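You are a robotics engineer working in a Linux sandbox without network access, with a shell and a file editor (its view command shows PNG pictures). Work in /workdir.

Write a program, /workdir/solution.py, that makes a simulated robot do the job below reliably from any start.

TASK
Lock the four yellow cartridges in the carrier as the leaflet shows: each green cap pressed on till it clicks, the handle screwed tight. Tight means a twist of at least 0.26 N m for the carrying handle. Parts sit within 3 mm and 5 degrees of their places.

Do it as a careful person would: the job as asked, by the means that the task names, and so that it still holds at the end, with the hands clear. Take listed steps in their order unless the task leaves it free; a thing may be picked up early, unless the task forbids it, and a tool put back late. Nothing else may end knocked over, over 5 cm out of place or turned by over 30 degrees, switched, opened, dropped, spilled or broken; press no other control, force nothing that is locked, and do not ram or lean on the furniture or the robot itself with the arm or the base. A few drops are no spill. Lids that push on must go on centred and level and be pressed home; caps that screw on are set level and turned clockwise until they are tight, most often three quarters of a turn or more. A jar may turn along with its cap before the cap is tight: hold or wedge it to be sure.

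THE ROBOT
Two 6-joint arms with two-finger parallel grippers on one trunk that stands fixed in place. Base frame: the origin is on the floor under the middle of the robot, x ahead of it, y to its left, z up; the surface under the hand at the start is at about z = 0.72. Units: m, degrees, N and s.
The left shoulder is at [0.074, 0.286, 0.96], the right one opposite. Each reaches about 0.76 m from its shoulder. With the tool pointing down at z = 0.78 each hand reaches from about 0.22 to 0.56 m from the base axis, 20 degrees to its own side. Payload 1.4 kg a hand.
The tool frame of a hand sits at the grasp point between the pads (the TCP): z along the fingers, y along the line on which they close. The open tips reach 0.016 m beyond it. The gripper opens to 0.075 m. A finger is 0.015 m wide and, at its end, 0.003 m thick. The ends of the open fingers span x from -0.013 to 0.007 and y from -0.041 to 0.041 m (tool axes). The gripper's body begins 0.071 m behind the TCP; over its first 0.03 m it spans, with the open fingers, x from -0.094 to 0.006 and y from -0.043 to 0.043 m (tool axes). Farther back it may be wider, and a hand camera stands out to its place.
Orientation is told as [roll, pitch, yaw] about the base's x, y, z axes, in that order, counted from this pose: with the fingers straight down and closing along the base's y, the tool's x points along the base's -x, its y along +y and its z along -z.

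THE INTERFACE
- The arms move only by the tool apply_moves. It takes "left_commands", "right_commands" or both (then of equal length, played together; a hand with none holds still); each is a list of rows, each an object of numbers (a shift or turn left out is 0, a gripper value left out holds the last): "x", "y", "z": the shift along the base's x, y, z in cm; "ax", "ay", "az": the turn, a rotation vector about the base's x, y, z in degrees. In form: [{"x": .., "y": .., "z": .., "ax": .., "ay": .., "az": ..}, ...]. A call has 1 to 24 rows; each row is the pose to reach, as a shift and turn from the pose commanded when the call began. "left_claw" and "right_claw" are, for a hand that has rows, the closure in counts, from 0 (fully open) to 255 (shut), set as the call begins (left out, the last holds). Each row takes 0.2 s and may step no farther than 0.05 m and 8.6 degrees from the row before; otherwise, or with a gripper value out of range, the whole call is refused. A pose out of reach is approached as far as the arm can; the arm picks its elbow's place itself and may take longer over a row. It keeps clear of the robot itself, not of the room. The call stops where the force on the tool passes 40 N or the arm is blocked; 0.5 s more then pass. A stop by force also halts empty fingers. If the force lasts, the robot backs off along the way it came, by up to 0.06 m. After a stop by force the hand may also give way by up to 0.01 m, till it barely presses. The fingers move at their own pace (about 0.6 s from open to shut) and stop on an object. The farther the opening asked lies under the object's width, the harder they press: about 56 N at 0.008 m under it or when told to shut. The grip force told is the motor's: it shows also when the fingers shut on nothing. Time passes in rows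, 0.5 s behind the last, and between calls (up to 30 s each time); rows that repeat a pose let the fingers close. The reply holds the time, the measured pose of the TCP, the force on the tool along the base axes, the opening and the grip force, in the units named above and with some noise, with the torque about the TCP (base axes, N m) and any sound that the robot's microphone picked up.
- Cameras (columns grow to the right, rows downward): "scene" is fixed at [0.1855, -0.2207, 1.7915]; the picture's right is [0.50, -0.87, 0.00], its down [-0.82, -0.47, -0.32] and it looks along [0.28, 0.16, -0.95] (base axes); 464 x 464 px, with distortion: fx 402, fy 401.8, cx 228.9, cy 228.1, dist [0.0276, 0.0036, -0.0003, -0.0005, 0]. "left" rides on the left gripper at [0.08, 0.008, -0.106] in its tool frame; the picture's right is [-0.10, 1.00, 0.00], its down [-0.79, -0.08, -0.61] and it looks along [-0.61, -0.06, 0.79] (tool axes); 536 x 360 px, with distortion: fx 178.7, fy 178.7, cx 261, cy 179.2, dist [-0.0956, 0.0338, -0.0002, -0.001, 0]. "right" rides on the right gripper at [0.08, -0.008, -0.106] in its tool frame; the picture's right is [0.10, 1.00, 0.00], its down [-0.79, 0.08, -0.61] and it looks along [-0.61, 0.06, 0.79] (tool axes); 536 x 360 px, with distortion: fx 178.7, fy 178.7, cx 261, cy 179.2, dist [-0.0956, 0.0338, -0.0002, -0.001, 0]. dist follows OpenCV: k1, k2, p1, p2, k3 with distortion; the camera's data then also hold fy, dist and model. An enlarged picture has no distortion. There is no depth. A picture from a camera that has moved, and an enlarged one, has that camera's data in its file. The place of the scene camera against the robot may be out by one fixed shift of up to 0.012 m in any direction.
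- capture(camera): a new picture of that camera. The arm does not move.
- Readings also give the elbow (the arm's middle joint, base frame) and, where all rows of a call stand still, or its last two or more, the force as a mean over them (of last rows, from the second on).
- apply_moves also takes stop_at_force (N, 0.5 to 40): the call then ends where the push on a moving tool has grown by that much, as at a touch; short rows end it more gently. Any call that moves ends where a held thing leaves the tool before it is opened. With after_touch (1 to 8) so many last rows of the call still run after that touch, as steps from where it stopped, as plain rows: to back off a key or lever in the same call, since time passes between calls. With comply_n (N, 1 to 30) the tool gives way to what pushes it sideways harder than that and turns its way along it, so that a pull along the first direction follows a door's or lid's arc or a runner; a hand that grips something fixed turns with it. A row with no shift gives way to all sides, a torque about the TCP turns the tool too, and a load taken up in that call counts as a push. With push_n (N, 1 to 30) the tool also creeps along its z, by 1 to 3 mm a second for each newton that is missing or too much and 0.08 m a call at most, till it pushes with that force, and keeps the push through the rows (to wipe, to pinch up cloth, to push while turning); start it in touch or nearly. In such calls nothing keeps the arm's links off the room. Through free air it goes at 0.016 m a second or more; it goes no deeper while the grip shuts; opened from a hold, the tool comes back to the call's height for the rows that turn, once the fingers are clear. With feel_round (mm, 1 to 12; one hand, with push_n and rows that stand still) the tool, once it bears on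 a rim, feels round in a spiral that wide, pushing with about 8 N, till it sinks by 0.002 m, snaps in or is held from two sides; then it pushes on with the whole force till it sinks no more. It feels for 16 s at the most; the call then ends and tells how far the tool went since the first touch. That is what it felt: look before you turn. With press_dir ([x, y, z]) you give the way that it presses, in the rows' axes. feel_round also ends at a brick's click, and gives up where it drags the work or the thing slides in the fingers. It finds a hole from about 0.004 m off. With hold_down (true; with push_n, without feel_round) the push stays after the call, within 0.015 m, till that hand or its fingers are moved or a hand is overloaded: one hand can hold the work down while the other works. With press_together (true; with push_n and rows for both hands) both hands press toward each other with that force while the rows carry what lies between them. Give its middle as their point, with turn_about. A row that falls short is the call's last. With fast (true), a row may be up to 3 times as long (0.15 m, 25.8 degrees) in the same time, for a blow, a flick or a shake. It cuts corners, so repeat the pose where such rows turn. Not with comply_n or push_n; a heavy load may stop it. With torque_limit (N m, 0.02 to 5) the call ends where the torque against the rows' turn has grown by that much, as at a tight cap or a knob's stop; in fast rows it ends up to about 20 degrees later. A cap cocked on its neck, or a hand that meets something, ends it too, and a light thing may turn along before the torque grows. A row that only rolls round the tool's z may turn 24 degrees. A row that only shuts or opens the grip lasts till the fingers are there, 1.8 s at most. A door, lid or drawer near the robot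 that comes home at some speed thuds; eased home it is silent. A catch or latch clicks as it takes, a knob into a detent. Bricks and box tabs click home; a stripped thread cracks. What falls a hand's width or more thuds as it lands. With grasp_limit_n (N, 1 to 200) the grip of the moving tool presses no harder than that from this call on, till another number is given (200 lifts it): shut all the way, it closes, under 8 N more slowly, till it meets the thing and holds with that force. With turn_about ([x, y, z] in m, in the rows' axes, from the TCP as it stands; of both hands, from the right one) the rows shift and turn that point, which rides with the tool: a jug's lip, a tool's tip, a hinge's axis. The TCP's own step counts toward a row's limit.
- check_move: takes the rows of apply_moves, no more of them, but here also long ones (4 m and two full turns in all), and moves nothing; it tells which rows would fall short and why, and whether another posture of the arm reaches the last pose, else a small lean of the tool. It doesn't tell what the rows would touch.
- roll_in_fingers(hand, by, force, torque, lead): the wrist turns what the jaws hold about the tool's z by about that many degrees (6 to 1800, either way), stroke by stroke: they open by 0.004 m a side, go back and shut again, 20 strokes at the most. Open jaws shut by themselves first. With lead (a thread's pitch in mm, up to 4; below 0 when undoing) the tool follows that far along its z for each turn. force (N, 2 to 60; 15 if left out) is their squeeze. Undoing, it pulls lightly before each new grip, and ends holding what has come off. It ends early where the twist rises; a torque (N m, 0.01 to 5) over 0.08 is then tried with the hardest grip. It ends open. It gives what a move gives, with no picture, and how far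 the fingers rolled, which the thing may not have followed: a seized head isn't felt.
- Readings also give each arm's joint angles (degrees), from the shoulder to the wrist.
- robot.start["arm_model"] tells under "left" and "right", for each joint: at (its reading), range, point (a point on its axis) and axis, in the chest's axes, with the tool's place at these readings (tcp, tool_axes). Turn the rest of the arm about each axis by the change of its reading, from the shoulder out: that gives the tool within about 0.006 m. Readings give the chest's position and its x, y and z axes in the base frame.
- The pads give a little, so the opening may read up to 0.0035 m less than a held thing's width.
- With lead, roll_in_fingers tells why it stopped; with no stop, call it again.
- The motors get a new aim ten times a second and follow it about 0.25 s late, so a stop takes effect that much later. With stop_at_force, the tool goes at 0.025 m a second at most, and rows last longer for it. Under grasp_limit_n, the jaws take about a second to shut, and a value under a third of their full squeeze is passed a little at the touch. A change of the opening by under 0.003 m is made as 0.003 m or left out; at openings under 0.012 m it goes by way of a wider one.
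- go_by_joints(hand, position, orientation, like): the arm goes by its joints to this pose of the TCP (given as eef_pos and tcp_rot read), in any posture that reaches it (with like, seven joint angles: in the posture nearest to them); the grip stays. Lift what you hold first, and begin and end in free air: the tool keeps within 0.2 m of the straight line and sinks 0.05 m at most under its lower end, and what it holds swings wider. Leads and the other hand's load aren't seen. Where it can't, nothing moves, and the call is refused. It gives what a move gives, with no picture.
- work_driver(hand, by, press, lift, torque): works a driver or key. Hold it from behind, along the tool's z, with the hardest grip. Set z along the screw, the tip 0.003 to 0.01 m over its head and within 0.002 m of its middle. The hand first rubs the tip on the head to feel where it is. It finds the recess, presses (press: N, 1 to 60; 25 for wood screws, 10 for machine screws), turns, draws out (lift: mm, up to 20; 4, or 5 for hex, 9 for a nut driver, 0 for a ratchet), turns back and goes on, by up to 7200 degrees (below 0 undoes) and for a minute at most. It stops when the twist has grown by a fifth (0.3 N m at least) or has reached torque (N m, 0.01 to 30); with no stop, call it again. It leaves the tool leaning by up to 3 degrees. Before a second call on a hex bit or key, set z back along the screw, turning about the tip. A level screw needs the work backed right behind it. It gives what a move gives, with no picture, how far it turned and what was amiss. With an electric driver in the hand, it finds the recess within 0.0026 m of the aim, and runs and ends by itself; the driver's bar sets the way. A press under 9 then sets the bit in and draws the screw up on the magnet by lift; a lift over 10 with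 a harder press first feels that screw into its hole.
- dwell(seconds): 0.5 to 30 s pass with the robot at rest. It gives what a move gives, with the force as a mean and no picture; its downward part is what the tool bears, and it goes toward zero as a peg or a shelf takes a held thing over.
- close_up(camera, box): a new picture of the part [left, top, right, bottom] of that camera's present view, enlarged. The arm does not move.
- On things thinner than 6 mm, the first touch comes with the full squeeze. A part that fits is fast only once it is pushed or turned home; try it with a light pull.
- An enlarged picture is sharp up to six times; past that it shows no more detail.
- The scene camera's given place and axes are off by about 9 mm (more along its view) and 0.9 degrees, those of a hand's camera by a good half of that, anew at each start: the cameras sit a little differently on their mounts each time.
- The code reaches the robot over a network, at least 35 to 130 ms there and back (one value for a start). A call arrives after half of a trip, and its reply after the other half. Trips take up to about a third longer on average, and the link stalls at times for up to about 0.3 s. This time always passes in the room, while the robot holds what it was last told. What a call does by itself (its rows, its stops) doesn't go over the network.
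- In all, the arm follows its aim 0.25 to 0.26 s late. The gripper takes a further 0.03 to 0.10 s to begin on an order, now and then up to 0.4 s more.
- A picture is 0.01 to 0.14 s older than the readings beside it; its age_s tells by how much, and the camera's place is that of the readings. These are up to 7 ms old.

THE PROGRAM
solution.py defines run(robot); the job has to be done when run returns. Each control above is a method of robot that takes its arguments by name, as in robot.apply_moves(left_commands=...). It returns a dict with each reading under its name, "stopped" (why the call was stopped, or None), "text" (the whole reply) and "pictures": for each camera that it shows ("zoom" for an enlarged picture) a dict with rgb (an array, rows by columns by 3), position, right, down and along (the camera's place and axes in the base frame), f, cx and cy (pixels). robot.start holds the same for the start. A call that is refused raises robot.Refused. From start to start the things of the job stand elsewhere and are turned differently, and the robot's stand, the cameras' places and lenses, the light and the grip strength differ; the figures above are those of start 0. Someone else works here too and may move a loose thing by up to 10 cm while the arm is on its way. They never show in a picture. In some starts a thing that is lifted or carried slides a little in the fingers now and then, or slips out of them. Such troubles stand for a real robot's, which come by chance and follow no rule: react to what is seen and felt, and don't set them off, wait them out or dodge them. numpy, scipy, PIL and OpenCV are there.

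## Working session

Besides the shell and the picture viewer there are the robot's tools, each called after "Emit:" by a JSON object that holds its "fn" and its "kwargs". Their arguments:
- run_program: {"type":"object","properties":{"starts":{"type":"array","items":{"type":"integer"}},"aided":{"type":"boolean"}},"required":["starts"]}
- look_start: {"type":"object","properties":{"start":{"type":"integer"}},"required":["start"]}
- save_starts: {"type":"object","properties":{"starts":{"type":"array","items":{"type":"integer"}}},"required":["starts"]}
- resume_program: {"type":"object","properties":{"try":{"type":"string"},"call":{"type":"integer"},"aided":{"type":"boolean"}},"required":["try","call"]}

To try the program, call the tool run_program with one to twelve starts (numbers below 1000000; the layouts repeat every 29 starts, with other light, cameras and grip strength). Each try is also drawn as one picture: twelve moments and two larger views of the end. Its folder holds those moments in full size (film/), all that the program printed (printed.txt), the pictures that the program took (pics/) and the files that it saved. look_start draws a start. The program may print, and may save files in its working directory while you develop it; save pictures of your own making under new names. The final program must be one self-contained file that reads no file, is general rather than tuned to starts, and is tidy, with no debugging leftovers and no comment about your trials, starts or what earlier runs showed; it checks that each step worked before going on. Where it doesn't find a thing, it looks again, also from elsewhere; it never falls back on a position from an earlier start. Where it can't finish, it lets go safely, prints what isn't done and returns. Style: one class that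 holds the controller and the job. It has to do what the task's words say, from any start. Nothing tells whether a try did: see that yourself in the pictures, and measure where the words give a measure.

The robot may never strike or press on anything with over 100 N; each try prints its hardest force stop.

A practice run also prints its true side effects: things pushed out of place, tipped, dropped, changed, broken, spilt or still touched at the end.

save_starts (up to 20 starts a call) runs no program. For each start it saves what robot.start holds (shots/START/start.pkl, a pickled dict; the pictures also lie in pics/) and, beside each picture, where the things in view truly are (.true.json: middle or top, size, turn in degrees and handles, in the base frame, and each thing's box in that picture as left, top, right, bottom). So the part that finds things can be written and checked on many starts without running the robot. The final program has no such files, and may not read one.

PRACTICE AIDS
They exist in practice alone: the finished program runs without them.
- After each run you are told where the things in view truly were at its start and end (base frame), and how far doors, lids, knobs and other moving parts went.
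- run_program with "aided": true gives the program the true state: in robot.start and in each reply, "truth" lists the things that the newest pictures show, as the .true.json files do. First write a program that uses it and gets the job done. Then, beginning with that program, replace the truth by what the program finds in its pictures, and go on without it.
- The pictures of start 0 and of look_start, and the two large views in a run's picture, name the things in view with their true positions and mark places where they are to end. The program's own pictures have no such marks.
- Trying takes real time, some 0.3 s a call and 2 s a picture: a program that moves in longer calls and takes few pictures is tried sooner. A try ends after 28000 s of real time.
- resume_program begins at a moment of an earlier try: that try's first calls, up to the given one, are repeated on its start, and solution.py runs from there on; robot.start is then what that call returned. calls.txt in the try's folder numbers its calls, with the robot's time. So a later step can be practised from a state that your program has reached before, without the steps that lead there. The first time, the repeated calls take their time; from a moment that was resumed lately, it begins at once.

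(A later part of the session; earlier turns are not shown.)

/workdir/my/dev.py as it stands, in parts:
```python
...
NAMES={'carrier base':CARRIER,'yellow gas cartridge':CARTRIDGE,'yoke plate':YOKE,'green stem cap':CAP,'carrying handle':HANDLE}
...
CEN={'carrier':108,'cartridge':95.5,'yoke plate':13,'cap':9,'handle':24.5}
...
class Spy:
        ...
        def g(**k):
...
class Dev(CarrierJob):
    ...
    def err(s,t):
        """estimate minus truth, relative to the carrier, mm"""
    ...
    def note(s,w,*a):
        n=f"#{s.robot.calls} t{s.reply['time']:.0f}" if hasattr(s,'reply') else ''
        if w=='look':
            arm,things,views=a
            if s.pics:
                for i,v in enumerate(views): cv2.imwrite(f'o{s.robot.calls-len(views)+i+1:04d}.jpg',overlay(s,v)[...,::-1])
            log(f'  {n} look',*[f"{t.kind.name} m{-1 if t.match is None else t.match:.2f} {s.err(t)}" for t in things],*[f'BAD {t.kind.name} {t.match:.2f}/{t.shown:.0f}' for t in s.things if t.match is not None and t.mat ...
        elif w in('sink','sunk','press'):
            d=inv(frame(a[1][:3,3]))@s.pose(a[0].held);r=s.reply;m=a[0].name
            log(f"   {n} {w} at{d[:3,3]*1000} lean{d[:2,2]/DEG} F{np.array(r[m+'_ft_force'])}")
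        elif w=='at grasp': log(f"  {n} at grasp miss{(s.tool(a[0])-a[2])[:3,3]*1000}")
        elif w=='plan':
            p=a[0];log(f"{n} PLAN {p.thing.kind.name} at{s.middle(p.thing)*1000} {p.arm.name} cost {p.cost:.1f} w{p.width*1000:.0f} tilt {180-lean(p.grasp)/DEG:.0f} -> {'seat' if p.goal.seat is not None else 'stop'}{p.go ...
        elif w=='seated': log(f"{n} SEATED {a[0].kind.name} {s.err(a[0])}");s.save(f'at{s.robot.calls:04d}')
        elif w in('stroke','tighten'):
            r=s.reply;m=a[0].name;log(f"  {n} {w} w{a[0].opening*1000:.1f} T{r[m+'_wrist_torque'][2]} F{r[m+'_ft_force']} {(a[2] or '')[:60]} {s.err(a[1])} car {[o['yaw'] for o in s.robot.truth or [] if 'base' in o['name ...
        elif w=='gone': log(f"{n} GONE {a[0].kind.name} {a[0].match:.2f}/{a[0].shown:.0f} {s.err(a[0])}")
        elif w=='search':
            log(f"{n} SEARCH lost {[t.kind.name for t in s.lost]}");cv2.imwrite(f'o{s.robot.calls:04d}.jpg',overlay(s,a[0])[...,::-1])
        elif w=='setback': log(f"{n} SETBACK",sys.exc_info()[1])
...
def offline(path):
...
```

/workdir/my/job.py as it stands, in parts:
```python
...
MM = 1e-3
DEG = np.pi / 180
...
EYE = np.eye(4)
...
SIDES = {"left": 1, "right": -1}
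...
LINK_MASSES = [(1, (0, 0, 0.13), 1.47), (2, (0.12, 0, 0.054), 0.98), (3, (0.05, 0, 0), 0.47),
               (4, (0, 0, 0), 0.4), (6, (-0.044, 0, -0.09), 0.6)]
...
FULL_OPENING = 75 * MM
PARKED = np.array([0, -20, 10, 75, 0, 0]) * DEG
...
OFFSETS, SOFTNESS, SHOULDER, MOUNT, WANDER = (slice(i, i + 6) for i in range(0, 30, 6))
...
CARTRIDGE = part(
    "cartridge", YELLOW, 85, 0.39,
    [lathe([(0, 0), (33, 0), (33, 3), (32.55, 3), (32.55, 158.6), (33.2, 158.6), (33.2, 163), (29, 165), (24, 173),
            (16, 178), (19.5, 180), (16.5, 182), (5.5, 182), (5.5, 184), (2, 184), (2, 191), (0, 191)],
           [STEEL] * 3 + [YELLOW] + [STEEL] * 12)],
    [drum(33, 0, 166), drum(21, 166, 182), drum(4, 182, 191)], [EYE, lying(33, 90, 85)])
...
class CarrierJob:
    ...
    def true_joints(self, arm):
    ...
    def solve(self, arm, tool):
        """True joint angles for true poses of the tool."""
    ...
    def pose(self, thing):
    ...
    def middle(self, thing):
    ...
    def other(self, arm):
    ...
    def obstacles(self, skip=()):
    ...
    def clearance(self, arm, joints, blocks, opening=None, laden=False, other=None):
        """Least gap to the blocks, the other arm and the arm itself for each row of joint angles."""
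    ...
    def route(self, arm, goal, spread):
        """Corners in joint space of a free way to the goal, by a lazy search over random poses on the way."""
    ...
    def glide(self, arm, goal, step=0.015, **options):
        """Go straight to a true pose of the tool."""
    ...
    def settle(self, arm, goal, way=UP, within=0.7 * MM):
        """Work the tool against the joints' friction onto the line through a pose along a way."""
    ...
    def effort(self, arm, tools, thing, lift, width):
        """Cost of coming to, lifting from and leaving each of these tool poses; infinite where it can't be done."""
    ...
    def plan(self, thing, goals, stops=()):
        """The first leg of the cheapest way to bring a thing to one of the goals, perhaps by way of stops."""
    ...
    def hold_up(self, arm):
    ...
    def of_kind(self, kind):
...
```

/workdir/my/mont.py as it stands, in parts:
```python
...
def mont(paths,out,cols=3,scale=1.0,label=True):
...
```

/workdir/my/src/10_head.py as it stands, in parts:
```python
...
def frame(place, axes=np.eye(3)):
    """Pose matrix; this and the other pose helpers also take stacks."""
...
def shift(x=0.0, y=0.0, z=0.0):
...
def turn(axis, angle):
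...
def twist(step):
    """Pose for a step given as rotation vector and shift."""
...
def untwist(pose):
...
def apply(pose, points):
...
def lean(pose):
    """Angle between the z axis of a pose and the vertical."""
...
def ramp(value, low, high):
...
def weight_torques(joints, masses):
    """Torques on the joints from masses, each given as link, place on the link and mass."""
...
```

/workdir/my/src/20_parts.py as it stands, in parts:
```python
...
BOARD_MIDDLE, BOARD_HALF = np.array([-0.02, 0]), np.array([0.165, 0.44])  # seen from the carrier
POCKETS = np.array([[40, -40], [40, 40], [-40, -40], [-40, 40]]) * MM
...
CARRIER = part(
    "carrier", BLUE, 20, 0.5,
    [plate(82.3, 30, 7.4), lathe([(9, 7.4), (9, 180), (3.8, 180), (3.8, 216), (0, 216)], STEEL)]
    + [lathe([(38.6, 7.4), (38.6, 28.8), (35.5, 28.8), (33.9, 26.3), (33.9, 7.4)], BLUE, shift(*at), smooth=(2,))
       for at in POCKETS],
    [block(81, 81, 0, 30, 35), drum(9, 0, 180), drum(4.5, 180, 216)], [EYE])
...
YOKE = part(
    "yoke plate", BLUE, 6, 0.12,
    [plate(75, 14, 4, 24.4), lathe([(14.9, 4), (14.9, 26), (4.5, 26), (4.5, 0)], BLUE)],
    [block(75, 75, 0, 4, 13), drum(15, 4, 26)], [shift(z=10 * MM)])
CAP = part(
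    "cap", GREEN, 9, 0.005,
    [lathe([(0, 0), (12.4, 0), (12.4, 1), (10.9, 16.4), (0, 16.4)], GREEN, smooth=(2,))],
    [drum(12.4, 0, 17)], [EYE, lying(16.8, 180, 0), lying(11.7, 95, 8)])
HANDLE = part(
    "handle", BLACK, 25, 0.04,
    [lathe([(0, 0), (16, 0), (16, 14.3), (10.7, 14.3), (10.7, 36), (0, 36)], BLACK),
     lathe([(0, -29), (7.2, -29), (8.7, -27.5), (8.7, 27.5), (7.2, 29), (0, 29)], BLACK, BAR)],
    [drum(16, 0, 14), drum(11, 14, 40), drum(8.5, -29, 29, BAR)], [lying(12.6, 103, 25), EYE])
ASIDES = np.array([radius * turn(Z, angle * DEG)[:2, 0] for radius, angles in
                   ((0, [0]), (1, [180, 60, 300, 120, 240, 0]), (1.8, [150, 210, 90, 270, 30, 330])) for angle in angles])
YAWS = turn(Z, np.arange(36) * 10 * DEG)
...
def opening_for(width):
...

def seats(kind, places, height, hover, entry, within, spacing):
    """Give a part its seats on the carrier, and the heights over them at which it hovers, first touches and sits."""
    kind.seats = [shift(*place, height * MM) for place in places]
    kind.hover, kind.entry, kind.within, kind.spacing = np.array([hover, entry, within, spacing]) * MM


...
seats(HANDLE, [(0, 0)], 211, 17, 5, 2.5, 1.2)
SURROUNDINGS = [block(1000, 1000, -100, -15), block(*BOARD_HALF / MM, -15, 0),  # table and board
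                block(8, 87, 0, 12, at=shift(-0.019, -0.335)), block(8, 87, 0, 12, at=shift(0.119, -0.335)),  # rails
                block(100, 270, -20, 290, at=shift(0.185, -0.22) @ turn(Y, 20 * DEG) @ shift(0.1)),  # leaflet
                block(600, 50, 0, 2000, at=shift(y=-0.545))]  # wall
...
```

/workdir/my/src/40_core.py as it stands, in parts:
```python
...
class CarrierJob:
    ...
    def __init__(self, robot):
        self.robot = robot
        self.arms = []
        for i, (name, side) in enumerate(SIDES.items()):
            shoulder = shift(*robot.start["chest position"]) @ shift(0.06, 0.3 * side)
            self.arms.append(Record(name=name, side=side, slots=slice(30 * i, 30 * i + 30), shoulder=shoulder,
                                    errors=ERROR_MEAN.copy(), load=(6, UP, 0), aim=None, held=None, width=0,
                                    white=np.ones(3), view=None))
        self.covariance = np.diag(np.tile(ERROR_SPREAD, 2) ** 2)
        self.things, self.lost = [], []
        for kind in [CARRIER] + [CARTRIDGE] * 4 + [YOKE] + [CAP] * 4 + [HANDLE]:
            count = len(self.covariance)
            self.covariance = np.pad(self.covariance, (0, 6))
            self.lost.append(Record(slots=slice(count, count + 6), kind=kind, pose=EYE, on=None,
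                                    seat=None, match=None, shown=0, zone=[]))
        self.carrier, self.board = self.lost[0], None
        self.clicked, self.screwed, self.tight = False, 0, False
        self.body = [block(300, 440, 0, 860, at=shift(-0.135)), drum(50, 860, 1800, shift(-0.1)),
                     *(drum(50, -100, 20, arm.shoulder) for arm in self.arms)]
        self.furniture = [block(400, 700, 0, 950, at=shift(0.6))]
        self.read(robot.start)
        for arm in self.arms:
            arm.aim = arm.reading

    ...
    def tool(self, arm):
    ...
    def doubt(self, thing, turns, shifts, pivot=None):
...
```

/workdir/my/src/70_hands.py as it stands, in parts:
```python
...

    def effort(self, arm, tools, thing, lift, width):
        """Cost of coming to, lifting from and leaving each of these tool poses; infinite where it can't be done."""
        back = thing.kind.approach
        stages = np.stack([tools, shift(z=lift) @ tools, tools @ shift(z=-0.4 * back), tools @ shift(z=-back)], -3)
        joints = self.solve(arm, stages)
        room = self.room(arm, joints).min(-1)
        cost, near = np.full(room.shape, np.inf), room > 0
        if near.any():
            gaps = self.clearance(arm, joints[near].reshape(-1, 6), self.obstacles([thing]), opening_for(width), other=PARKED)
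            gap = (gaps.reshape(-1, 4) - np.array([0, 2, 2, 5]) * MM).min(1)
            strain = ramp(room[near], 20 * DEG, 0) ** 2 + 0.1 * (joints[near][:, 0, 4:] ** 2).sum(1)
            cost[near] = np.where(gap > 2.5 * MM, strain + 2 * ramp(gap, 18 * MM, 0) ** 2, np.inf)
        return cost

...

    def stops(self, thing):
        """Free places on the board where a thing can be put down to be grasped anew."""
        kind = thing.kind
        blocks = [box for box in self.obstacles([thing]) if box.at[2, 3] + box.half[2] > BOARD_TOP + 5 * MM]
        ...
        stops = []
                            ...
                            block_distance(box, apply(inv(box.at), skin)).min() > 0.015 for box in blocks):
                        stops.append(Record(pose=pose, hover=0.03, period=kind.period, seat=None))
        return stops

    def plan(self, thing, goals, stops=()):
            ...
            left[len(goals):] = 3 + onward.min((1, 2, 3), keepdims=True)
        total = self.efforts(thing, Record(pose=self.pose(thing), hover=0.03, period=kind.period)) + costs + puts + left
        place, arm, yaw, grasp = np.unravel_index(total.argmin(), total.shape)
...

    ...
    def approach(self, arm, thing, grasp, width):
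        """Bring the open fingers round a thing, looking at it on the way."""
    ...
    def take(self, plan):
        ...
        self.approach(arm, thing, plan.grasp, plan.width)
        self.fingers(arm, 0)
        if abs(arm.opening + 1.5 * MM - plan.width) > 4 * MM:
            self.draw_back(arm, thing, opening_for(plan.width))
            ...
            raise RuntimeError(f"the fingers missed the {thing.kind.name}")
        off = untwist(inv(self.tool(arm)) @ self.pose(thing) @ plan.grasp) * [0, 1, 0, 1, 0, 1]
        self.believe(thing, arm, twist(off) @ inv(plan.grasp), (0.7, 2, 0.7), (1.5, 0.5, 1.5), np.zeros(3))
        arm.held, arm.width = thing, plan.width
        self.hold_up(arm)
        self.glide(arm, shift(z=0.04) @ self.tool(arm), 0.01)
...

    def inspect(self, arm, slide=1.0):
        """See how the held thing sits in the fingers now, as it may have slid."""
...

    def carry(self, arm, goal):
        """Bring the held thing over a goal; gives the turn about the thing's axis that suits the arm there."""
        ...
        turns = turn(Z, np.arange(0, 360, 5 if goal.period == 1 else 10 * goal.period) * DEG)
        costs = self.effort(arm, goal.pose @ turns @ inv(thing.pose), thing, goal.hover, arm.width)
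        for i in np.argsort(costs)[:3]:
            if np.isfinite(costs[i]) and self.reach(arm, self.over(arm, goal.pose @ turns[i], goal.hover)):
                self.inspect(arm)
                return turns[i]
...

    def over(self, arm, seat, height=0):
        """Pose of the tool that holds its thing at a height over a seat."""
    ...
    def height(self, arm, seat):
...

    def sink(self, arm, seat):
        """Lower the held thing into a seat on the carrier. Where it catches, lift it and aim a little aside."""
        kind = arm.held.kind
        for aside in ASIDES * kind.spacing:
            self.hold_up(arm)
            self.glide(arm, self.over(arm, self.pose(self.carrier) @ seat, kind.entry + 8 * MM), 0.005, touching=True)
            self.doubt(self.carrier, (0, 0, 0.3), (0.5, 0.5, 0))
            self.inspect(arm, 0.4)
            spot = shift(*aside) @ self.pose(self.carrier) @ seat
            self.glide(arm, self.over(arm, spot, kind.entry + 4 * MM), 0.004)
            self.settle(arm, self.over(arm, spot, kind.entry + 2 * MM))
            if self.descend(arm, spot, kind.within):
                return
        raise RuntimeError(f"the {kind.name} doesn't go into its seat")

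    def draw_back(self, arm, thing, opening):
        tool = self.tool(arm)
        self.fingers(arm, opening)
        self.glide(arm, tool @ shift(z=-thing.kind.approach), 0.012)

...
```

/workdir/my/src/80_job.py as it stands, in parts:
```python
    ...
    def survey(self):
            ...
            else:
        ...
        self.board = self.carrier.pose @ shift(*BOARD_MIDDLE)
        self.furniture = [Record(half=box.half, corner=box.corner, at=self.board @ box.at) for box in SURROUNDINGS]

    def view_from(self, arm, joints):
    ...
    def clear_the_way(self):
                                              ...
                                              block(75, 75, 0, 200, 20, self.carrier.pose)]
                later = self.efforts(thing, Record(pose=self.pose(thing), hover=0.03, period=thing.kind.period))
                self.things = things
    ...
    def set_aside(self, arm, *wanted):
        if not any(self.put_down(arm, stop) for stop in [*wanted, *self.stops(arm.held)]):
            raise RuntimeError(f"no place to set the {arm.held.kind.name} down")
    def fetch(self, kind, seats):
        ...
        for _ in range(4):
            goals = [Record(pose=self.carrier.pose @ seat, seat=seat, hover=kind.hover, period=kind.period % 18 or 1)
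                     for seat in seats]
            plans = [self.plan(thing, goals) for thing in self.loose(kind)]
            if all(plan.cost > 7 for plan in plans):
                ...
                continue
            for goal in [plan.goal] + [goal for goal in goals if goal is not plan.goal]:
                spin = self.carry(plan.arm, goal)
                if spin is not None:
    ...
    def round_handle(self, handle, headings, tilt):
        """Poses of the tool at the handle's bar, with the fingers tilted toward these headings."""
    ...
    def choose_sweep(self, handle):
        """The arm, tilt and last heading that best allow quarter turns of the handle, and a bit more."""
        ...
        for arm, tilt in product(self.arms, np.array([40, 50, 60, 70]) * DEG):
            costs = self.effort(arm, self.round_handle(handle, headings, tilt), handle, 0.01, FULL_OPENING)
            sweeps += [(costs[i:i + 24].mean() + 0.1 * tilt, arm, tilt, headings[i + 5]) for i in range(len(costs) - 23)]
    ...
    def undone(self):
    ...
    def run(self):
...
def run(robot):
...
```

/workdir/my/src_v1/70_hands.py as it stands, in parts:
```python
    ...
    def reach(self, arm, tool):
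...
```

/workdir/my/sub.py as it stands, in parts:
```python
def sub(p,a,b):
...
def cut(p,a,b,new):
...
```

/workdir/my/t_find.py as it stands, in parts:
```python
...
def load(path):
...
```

```bash
cd /workdir/my; python3 - <<'EOF'
from dev import *
J=offline('/workdir/runs/025_start7/at0222.pkl');t=min(J.of_kind(CARTRIDGE),key=lambda t:norm(J.middle(t)[:2]-[0.4648,0.3412]))
s=CARTRIDGE.seats[1];g=Record(pose=J.carrier.pose@s,seat=s,hover=CARTRIDGE.hover,period=1)
p=J.plan(t,[g]);a=p.arm;print(p.cost,p.grasp[2,3])
J.other(a).joints=PARKED.copy()
a.joints=J.solve(a,shift(z=0.04)@J.pose(t)@p.grasp)-a.errors[OFFSETS];t.on=a;t.pose=inv(p.grasp);a.held=t;a.width=0.065;a.opening=0.064;J.hold_up(a)
turns=turn(Z,np.arange(0,360,5)*DEG);T=g.pose@turns@p.grasp
c=J.effort(a,T,t,g.hover,0.065);print(np.round(c[np.isfinite(c)],2),np.flatnonzero(np.isfinite(c))*5)
for i in np.argsort(c)[:3]:
    q=J.solve(a,shift(z=g.hover)@T[i]);print(q/DEG,J.clearance(a,np.array([J.true_joints(a),q]),J.obstacles(),laden=True)*1000)
    for sp in (1,2,4):
        t0=time.time();r=J.route(a,q,sp);print(sp,None if r is None else len(r),round(time.time()-t0,1))
EOF
python3 -c "
from mont import mont
d='/workdir/runs/025_start7/'
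mont([d+'o0747.jpg',d+'o0753.jpg',d+'o0759.jpg',d+'o0841.jpg'],'/tmp/m.png',2,1.3)"
```

```text
0.8139596908652352 0.148
[1.1 0.7 0.9 1.4] [225 230 235 240]
[-27.2  46.2 -33.1  58.5 -35.9  59.3] [25.5 13.4]
1 None 0.6
2 None 0.5
4 None 1.1
[-27.5  43.2 -27.6  52.5 -34.   53.2] [25.5 13.4]
1 None 0.6
2 None 0.5
4 None 1.0
[-26.9  49.8 -39.9  65.4 -37.5  65.6] [25.5 13.4]
1 None 0.7
2 6 0.7
4 None 1.0
```

View /tmp/m.png

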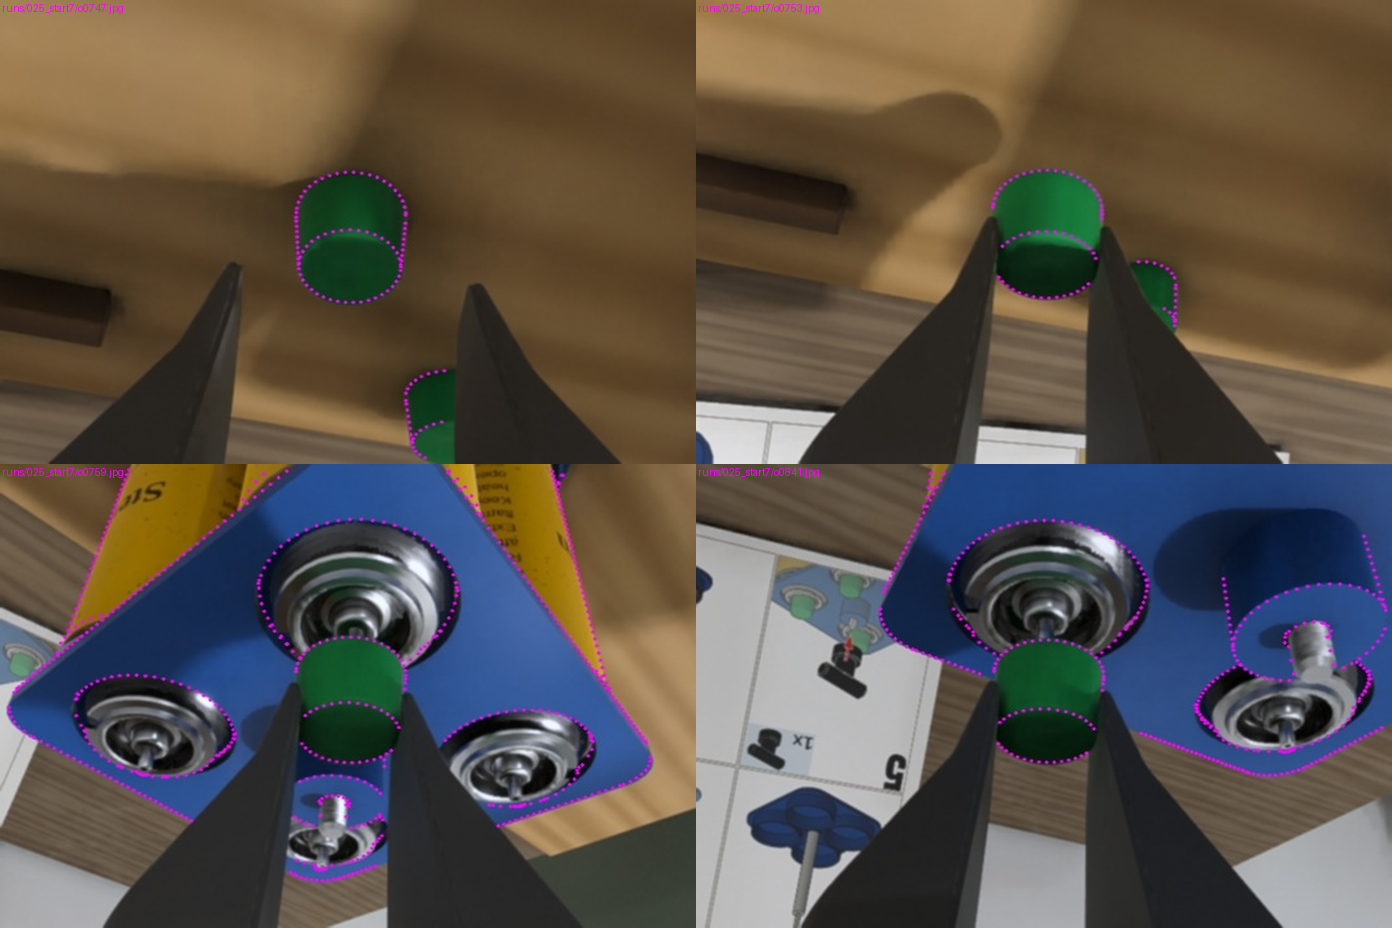

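```bash
cd /workdir/my
python3 - <<'EOF'
from sub import *
cut('20_parts.py','def seats(kind','SURROUNDINGS','''def seats(kind, places, height, hover, entry, within, spacing, cant=0):
    """Give a part its seats on the carrier, and the heights over them at which it hovers, first touches and sits.

    The spacing is that of its tries; with a cant it is put in leaning outward, so that its rim finds the hole.
    """
    kind.seats = [shift(*place, height * MM) for place in places]
    kind.hover, kind.entry, kind.within, kind.spacing = np.array([hover, entry, within, spacing]) * MM
    kind.cant = cant * DEG


seats(CARTRIDGE, POCKETS, 7.4, 40, 26, 6, 1.5, cant=5)
seats(YOKE, [(0, 0)], 180, 48, 37, 3, 1.5)
seats(CAP, POCKETS, 189, 24, 11, 4.5, 1.5)
seats(HANDLE, [(0, 0)], 211, 17, 5, 2.5, 1.2)
NUDGES = np.array([[-1.5, 0], [2.5, 0], [-3, 0], [1, 2.5], [1, -2.5], [4, 0]]) * MM  # outward and sideways
LIFT = shift(z=0.03)
''')
cut('70_hands.py','    def effort(self','    def stops(','''    def effort(self, arm, tools, thing, rise, width, margin=4 * MM):
        """Cost of coming to, rising from and leaving each of these tool poses; infinite where it can't be done."""
        back = thing.kind.approach
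        stages = np.stack([tools, rise @ tools, tools @ shift(z=-0.4 * back), tools @ shift(z=-back)], -3)
        joints = self.solve(arm, stages)
        room = self.room(arm, joints).min(-1)
        cost, near = np.full(room.shape, np.inf), room > (margin - 2 * MM) * DEG / MM
        if near.any():
            gaps = self.clearance(arm, joints[near].reshape(-1, 6), self.obstacles([thing]), opening_for(width), other=PARKED)
            gap = (gaps.reshape(-1, 4) - np.array([0, 2, 2, 5]) * MM).min(1)
            strain = ramp(room[near], 20 * DEG, 0) ** 2 + 0.1 * (joints[near][:, 0, 4:] ** 2).sum(1)
            cost[near] = np.where(gap > margin, strain + 2 * ramp(gap, 18 * MM, 0) ** 2, np.inf)
        return cost

    def efforts(self, thing, place):
        """Table over arms, yaws and grasps of what it costs to hold a thing at a place."""
        kind = thing.kind
        tools = place.pose @ YAWS[:, None] @ kind.grasps
        usable = (kind.yaws | (place.period == 1))[:, None] & (tools[..., 2, 2] < 0.2)
        table = np.full((2,) + usable.shape, np.inf)
        for (row, arm), width in product(zip(table, self.arms), set(kind.widths)):
            some = usable & (kind.widths == width)
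            row[some] = self.effort(arm, tools[some], thing, place.rise, width)
        lever = norm((tools[..., :3, 3] - apply(place.pose, kind.middle))[..., :2], axis=-1)
        return table + (kind.mass * lever / 0.01) ** 2

    def resting(self, kind, pose):
        """A place on the board or table. A part may be put there turned by any multiple of the period."""
        return Record(pose=pose, rise=LIFT, period=kind.period, seat=None)

    def canted(self, kind, seat, aside=(0, 0)):
        """Move that leans a part in its seat outward, and shifts it outward and sideways."""
        pose = self.carrier.pose @ shift(*seat[:3, 3]) @ turn(Z, np.arctan2(seat[1, 3], seat[0, 3]))
        return pose @ shift(*aside) @ turn(Y, kind.cant) @ inv(pose)

    def seating(self, kind, seat):
        """A place on the carrier."""
        return Record(pose=self.carrier.pose @ seat, rise=shift(z=kind.hover) @ self.canted(kind, seat),
                      period=kind.period if kind is YOKE else 1, seat=seat)

''')
sub('70_hands.py','stops.append(Record(pose=pose, hover=0.03, period=kind.period, seat=None))','stops.append(self.resting(kind, pose))')
sub('70_hands.py','Record(pose=self.pose(thing), hover=0.03, period=kind.period)','self.resting(kind, self.pose(thing))')
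sub('80_job.py','Record(pose=self.pose(thing), hover=0.03, period=thing.kind.period)','self.resting(thing.kind, self.pose(thing))')
sub('80_job.py','''            goals = [Record(pose=self.carrier.pose @ seat, seat=seat, hover=kind.hover, period=kind.period % 18 or 1)
                     for seat in seats]
''','''            goals = [self.seating(kind, seat) for seat in seats]
''')
sub('80_job.py','handle, 0.01, FULL_OPENING)','handle, EYE, FULL_OPENING)')
sub('70_hands.py','''        costs = self.effort(arm, goal.pose @ turns @ inv(thing.pose), thing, goal.hover, arm.width)
        for i in np.argsort(costs)[:3]:
            if np.isfinite(costs[i]) and self.reach(arm, self.over(arm, goal.pose @ turns[i], goal.hover)):
''','''        costs = self.effort(arm, self.over(arm, goal.pose @ turns), thing, goal.rise, arm.width, margin=0)
        for i in np.argsort(costs)[:3]:
            if np.isfinite(costs[i]) and self.reach(arm, goal.rise @ self.over(arm, goal.pose @ turns[i])):
''')
cut('70_hands.py','    def inspect(self','    def carry(','''    def inspect(self, arm):
        """See how the held thing sits in the fingers. The worse its outline fits, the farther it may have slid."""
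        for scale, enough in ((0.15, 0.8 * arm.match), (1.5, 0.45), (5, 0.45)):
            self.doubt(arm.held, np.array([0.1, 2, 0.1]) * scale, np.array([2, 0.1, 2]) * scale, np.zeros(3))
            self.look(arm, arm.held)
            if (arm.held.match or 0) > enough:
                arm.match = arm.held.match
                break

''')
sub('70_hands.py','''(0.7, 2, 0.7), (1.5, 0.5, 1.5), np.zeros(3))
        arm.held, arm.width = thing, plan.width
''','''(0.5, 0.7, 0.5), (0.7, 0.4, 0.7), np.zeros(3))
        arm.held, arm.width, arm.match, arm.origin = thing, plan.width, 0.65, origin
''')
sub('70_hands.py','''        off = untwist(inv(self.tool(arm)) @ self.pose(thing) @ plan.grasp) * [0, 1, 0, 1, 0, 1]
''','')
sub('70_hands.py','''        self.fingers(arm, 0)
        if abs(arm.opening + 1.5''','''        origin = self.resting(thing.kind, self.pose(thing))
        off = untwist(inv(self.tool(arm)) @ origin.pose @ plan.grasp) * [0, 1, 0, 1, 0, 1]
        self.fingers(arm, 0)
        if abs(arm.opening + 1.5''')
sub('40_core.py','white=np.ones(3), view=None','match=0, origin=None, white=np.ones(3), view=None')
cut('70_hands.py','    def sink(self','    def draw_back(','''    def sink(self, arm, seat):
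        """Lower the held thing into a seat on the carrier. Where it catches, lift it and aim a little aside."""
        kind = arm.held.kind
        for aside in ASIDES[:4 if kind.cant else None] * kind.spacing:
            spot = shift(*aside) @ self.carrier.pose @ seat
            spots = [self.canted(kind, seat, nudge) @ spot for nudge in NUDGES] if kind.cant else [spot]
            self.glide(arm, self.over(arm, spots[0], kind.entry + 6 * MM), 0.004)
            self.settle(arm, self.over(arm, spots[0], kind.entry + 4 * MM))
            if any(self.descend(arm, nudged, kind.within + 0.5 * kind.cant * 0.066) for nudged in spots):
                if not kind.cant or self.descend(arm, spot, kind.within):
                    return
            self.hold_up(arm)
            for _ in range(2):
                self.glide(arm, shift(z=kind.hover - self.height(arm, spot)) @ self.tool(arm), 0.005, touching=True)
            self.doubt(self.carrier, (0, 0, 1), (2, 2, 0))
            self.inspect(arm)
        raise RuntimeError(f"the {kind.name} doesn't go into its seat")

''')
sub('80_job.py','''[*wanted, *self.stops(arm.held)]''','''[*wanted, *self.stops(arm.held), arm.origin]''')
sub('80_job.py','''            for goal in [plan.goal] + [goal for goal in goals if goal is not plan.goal]:
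''','''            self.doubt(self.carrier, (0, 0, 0.5), (1, 1, 0))
            for goal in [plan.goal] + [goal for goal in goals if goal is not plan.goal]:
''')
sub('dev.py','''{s.err(t)}" for t in things]''','''{s.err(t)}"+(f" hand{t.pose[:3,3]*1000}" if t is arm.held else '') for t in things]''')
EOF
cat > dry.py <<'EOF'
"""kinematic dry run of the planning logic"""
from dev import *
import dev,json,glob
dev.log=lambda *a:None
def layout(n):
    T={}
    for f in glob.glob(f'/workdir/shots/{n}/pics/*.true.json'):
        for o in json.load(open(f))['things']: T[(o['name'],tuple(o['centre']))]=o
    out=[]
    for o in T.values():
        k=NAMES.get(o['name'])
        if k is None: continue
        tilt,yaw=o['tilt'],o['yaw']
        if k is CARTRIDGE and tilt>45 and np.sin(yaw*DEG)<0: yaw+=180
        out.append((k,frame(o['centre'])@turn(Z,(yaw if k not in(CARRIER,YOKE) else 0)*DEG)@turn(X,tilt*DEG)@shift(z=-CEN[k.name]*MM)))
    return out
class Dry(CarrierJob):
    def __init__(s,things,seed=0):
        st={'chest position':[0,0,0.96]}
        for n in SIDES: st.update({n+'_tcp_rot':[0,0,0],n+'_eef_pos':[0.3,0.2*SIDES[n],0.97],n+'_width':0.075})
        super().__init__(Record(start=st,Refused=KeyError));s.rng=np.random.default_rng(seed);s.out=[];s.routes=[];s.mingap=1
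        for a in s.arms: a.joints=PARKED.copy()
        for k,p in things:
            t=next(t for t in s.lost if t.kind is k);s.lost.remove(t);s.things.append(t);t.pose=p
        s.board=s.carrier.pose@shift(*BOARD_MIDDLE);s.furnish()
    def send(s,arm,joints,**k):
        q=joints[-1];arm.joints=q-arm.errors[OFFSETS]-arm.errors[SOFTNESS]*weight_torques(q,LINK_MASSES+[arm.load])
    def fingers(s,arm,o): arm.opening=o or s.w-0.001
    def look(s,arm,*things):
        for t in things:
            t.match=1
            if t.seat is None and t.on is not s.carrier: t.pose=t.pose@twist(s.rng.normal(0,[.003]*3+[.0004]*3))
    def descend(s,arm,seat,within): s.glide(arm,s.over(arm,seat));return True
    def press(s,*a): pass
    def search(s): pass
    def route(s,arm,goal,spread):
        t0=time.time();r=super().route(arm,goal,spread);s.routes.append((spread,r is not None,time.time()-t0))
        if r is None and s.keep: pickle.dump((s.key,len(s.routes)),open('/tmp/fail.pkl','wb'))
        if r is None and spread>=4: s.out.append('NOROUTE')
        return r
    keep=False
    def screw_tight(s,h):
        arm,tilt,end=s.choose_sweep(h);s.approach(arm,h,inv(s.pose(h))@s.round_handle(h,end+s.rng.uniform(5,95)*DEG,tilt),FULL_OPENING)
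        s.draw_back(arm,h,FULL_OPENING);s.tight=True;s.out.append(f'{arm.name[0]}{tilt/DEG:.0f}')
    def note(s,w,*a):
        if w=='plan':
            p=a[0];s.w=p.width;s.out.append(f"{p.thing.kind.name[:3]}:{p.arm.name[0]}{p.cost:.1f}/{180-lean(p.grasp)/DEG:.0f}"+('' if p.goal.seat is not None else f">{lean(p.goal.pose)/DEG:.0f}"))
        if w=='setback': s.out.append(f'[{sys.exc_info()[1]}]')
def flip(things):
    return [(k,frame(apply(p,k.middle)[0])@turn(Z,np.pi)@frame(-apply(p,k.middle)[0])@p if k is HANDLE else p) for k,p in things]
if __name__=='__main__':
    job.print=lambda *a:None;job.MOST_SETBACKS=2
    for n in sys.argv[1:]:
        t0=time.time();L=layout(int(n.rstrip('f')));J=Dry(flip(L) if 'f' in n else L);J.run();R=np.array(J.routes)
        print(n,*J.out,J.undone() or 'ok',f'{time.time()-t0:.0f}s routes fail',[int((R[R[:,0]==k,1]==0).sum()) for k in (1,2,4)],f'{R[:,2].sum():.0f}s',flush=True)
EOF
python3 - <<'EOF'
from sub import *
sub('80_job.py','''        self.furniture = [Record(half=box.half, corner=box.corner, at=self.board @ box.at) for box in SURROUNDINGS]
''','''        self.furnish()

    def furnish(self):
        self.furniture = [Record(half=box.half, corner=box.corner, at=self.board @ box.at) for box in SURROUNDINGS]
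''')
EOF
python3 build.py; export OMP_NUM_THREADS=1 OPENBLAS_NUM_THREADS=1; (timeout 500 python3 dry.py 0 1 2 3 4 > /tmp/d1.txt 2>&1 &) ; timeout 500 python3 dry.py 5 6 7 8 9 >/tmp/d2.txt 2>&1; sleep 20; cat /tmp/d1.txt /tmp/d2.txt
```

```text
1654 lines
0 car:l0.9/50 car:r1.0/50 NOROUTE NOROUTE NOROUTE car:r1.4/50 NOROUTE NOROUTE NOROUTE car:r1.4/50 NOROUTE NOROUTE NOROUTE car:r1.4/50 NOROUTE NOROUTE NOROUTE [the cartridge can't be brought to its seat] car:r1.4/50 NOROUTE NOROUTE NOROUTE car:r1.4/50 NOROUTE NOROUTE NOROUTE car:r1.4/50 NOROUTE NOROUTE NOROUTE car:r1.4/50 NOROUTE NOROUTE NOROUTE [the cartridge can't be brought to its seat] car:r1.4/50 NOROUTE NOROUTE NOROUTE car:r1.4/50 NOROUTE NOROUTE NOROUTE car:r1.4/50 NOROUTE NOROUTE NOROUTE car:r1.4/50 NOROUTE NOROUTE NOROUTE [the cartridge can't be brought to its seat] ['3 x cartridge not fitted', '1 x yoke plate not fitted', '4 x cap not fitted', '1 x handle not fitted', 'handle not tight'] 80s routes fail [39, 38, 36] 71s
1 car:l0.6/40 car:r1.2/60 NOROUTE NOROUTE NOROUTE car:r1.3/50 NOROUTE NOROUTE NOROUTE car:r1.3/50 NOROUTE NOROUTE NOROUTE car:r1.3/50 NOROUTE NOROUTE NOROUTE [the cartridge can't be brought to its seat] car:r1.3/50 NOROUTE NOROUTE NOROUTE car:r1.3/50 NOROUTE NOROUTE NOROUTE car:r1.3/50 NOROUTE NOROUTE NOROUTE car:r1.3/50 NOROUTE NOROUTE NOROUTE [the cartridge can't be brought to its seat] car:r1.3/50 NOROUTE NOROUTE NOROUTE car:r1.3/50 NOROUTE NOROUTE NOROUTE car:r1.3/50 NOROUTE NOROUTE NOROUTE car:r1.3/50 NOROUTE NOROUTE NOROUTE [the cartridge can't be brought to its seat] ['3 x cartridge not fitted', '1 x yoke plate not fitted', '4 x cap not fitted', '1 x handle not fitted', 'handle not tight'] 79s routes fail [41, 37, 36] 69s
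2 han:l5.7/130>103 NOROUTE [no free way to the handle] han:l5.7/130>103 NOROUTE [no free way to the handle] han:l5.7/130>103 NOROUTE [no free way to the handle] ['4 x cartridge not fitted', '1 x yoke plate not fitted', '4 x cap not fitted', '1 x handle not fitted', 'handle not tight'] 10s routes fail [3, 3, 3] 4s
3 han:r3.0/100>103 car:l0.4/20 car:r0.5/50 car:l0.1/30 car:l12.2/100>90 car:l6.2/70>0 car:l1.4/10 NOROUTE NOROUTE NOROUTE car:l1.4/10 NOROUTE NOROUTE NOROUTE [the cartridge can't be brought to its seat] car:l1.4/10 NOROUTE NOROUTE NOROUTE car:l1.4/10 NOROUTE NOROUTE NOROUTE car:l1.4/10 NOROUTE NOROUTE NOROUTE car:l1.4/10 NOROUTE NOROUTE NOROUTE [the cartridge can't be brought to its seat] car:l1.4/10 NOROUTE NOROUTE NOROUTE car:l1.4/10 NOROUTE NOROUTE NOROUTE car:l1.4/10 NOROUTE NOROUTE NOROUTE car:l1.3/10 NOROUTE NOROUTE NOROUTE [the cartridge can't be brought to its seat] ['1 x cartridge not fitted', '1 x yoke plate not fitted', '4 x cap not fitted', '1 x handle not fitted', 'handle not tight'] 98s routes fail [32, 30, 30] 77s
4 car:l1.0/50 car:r1.1/50 NOROUTE NOROUTE NOROUTE car:r1.5/50 NOROUTE NOROUTE NOROUTE car:r1.5/50 NOROUTE NOROUTE NOROUTE car:r1.5/50 NOROUTE NOROUTE NOROUTE [the cartridge can't be brought to its seat] car:r1.5/50 NOROUTE NOROUTE NOROUTE car:r1.5/50 NOROUTE NOROUTE NOROUTE car:r1.5/50 NOROUTE NOROUTE NOROUTE car:r1.5/50 NOROUTE NOROUTE NOROUTE [the cartridge can't be brought to its seat] car:r1.5/50 NOROUTE NOROUTE NOROUTE car:r1.5/50 NOROUTE NOROUTE NOROUTE car:r1.5/50 NOROUTE NOROUTE NOROUTE car:r1.5/50 NOROUTE NOROUTE NOROUTE [the cartridge can't be brought to its seat] ['3 x cartridge not fitted', '1 x yoke plate not fitted', '4 x cap not fitted', '1 x handle not fitted', 'handle not tight'] 81s routes fail [39, 38, 36] 72s
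5 cap:l3.5/35>0 NOROUTE [no free way to the cap] cap:l3.5/35>0 NOROUTE [no free way to the cap] cap:l3.5/35>0 NOROUTE [no free way to the cap] ['4 x cartridge not fitted', '1 x yoke plate not fitted', '4 x cap not fitted', '1 x handle not fitted', 'handle not tight'] 27s routes fail [3, 3, 3] 4s
```

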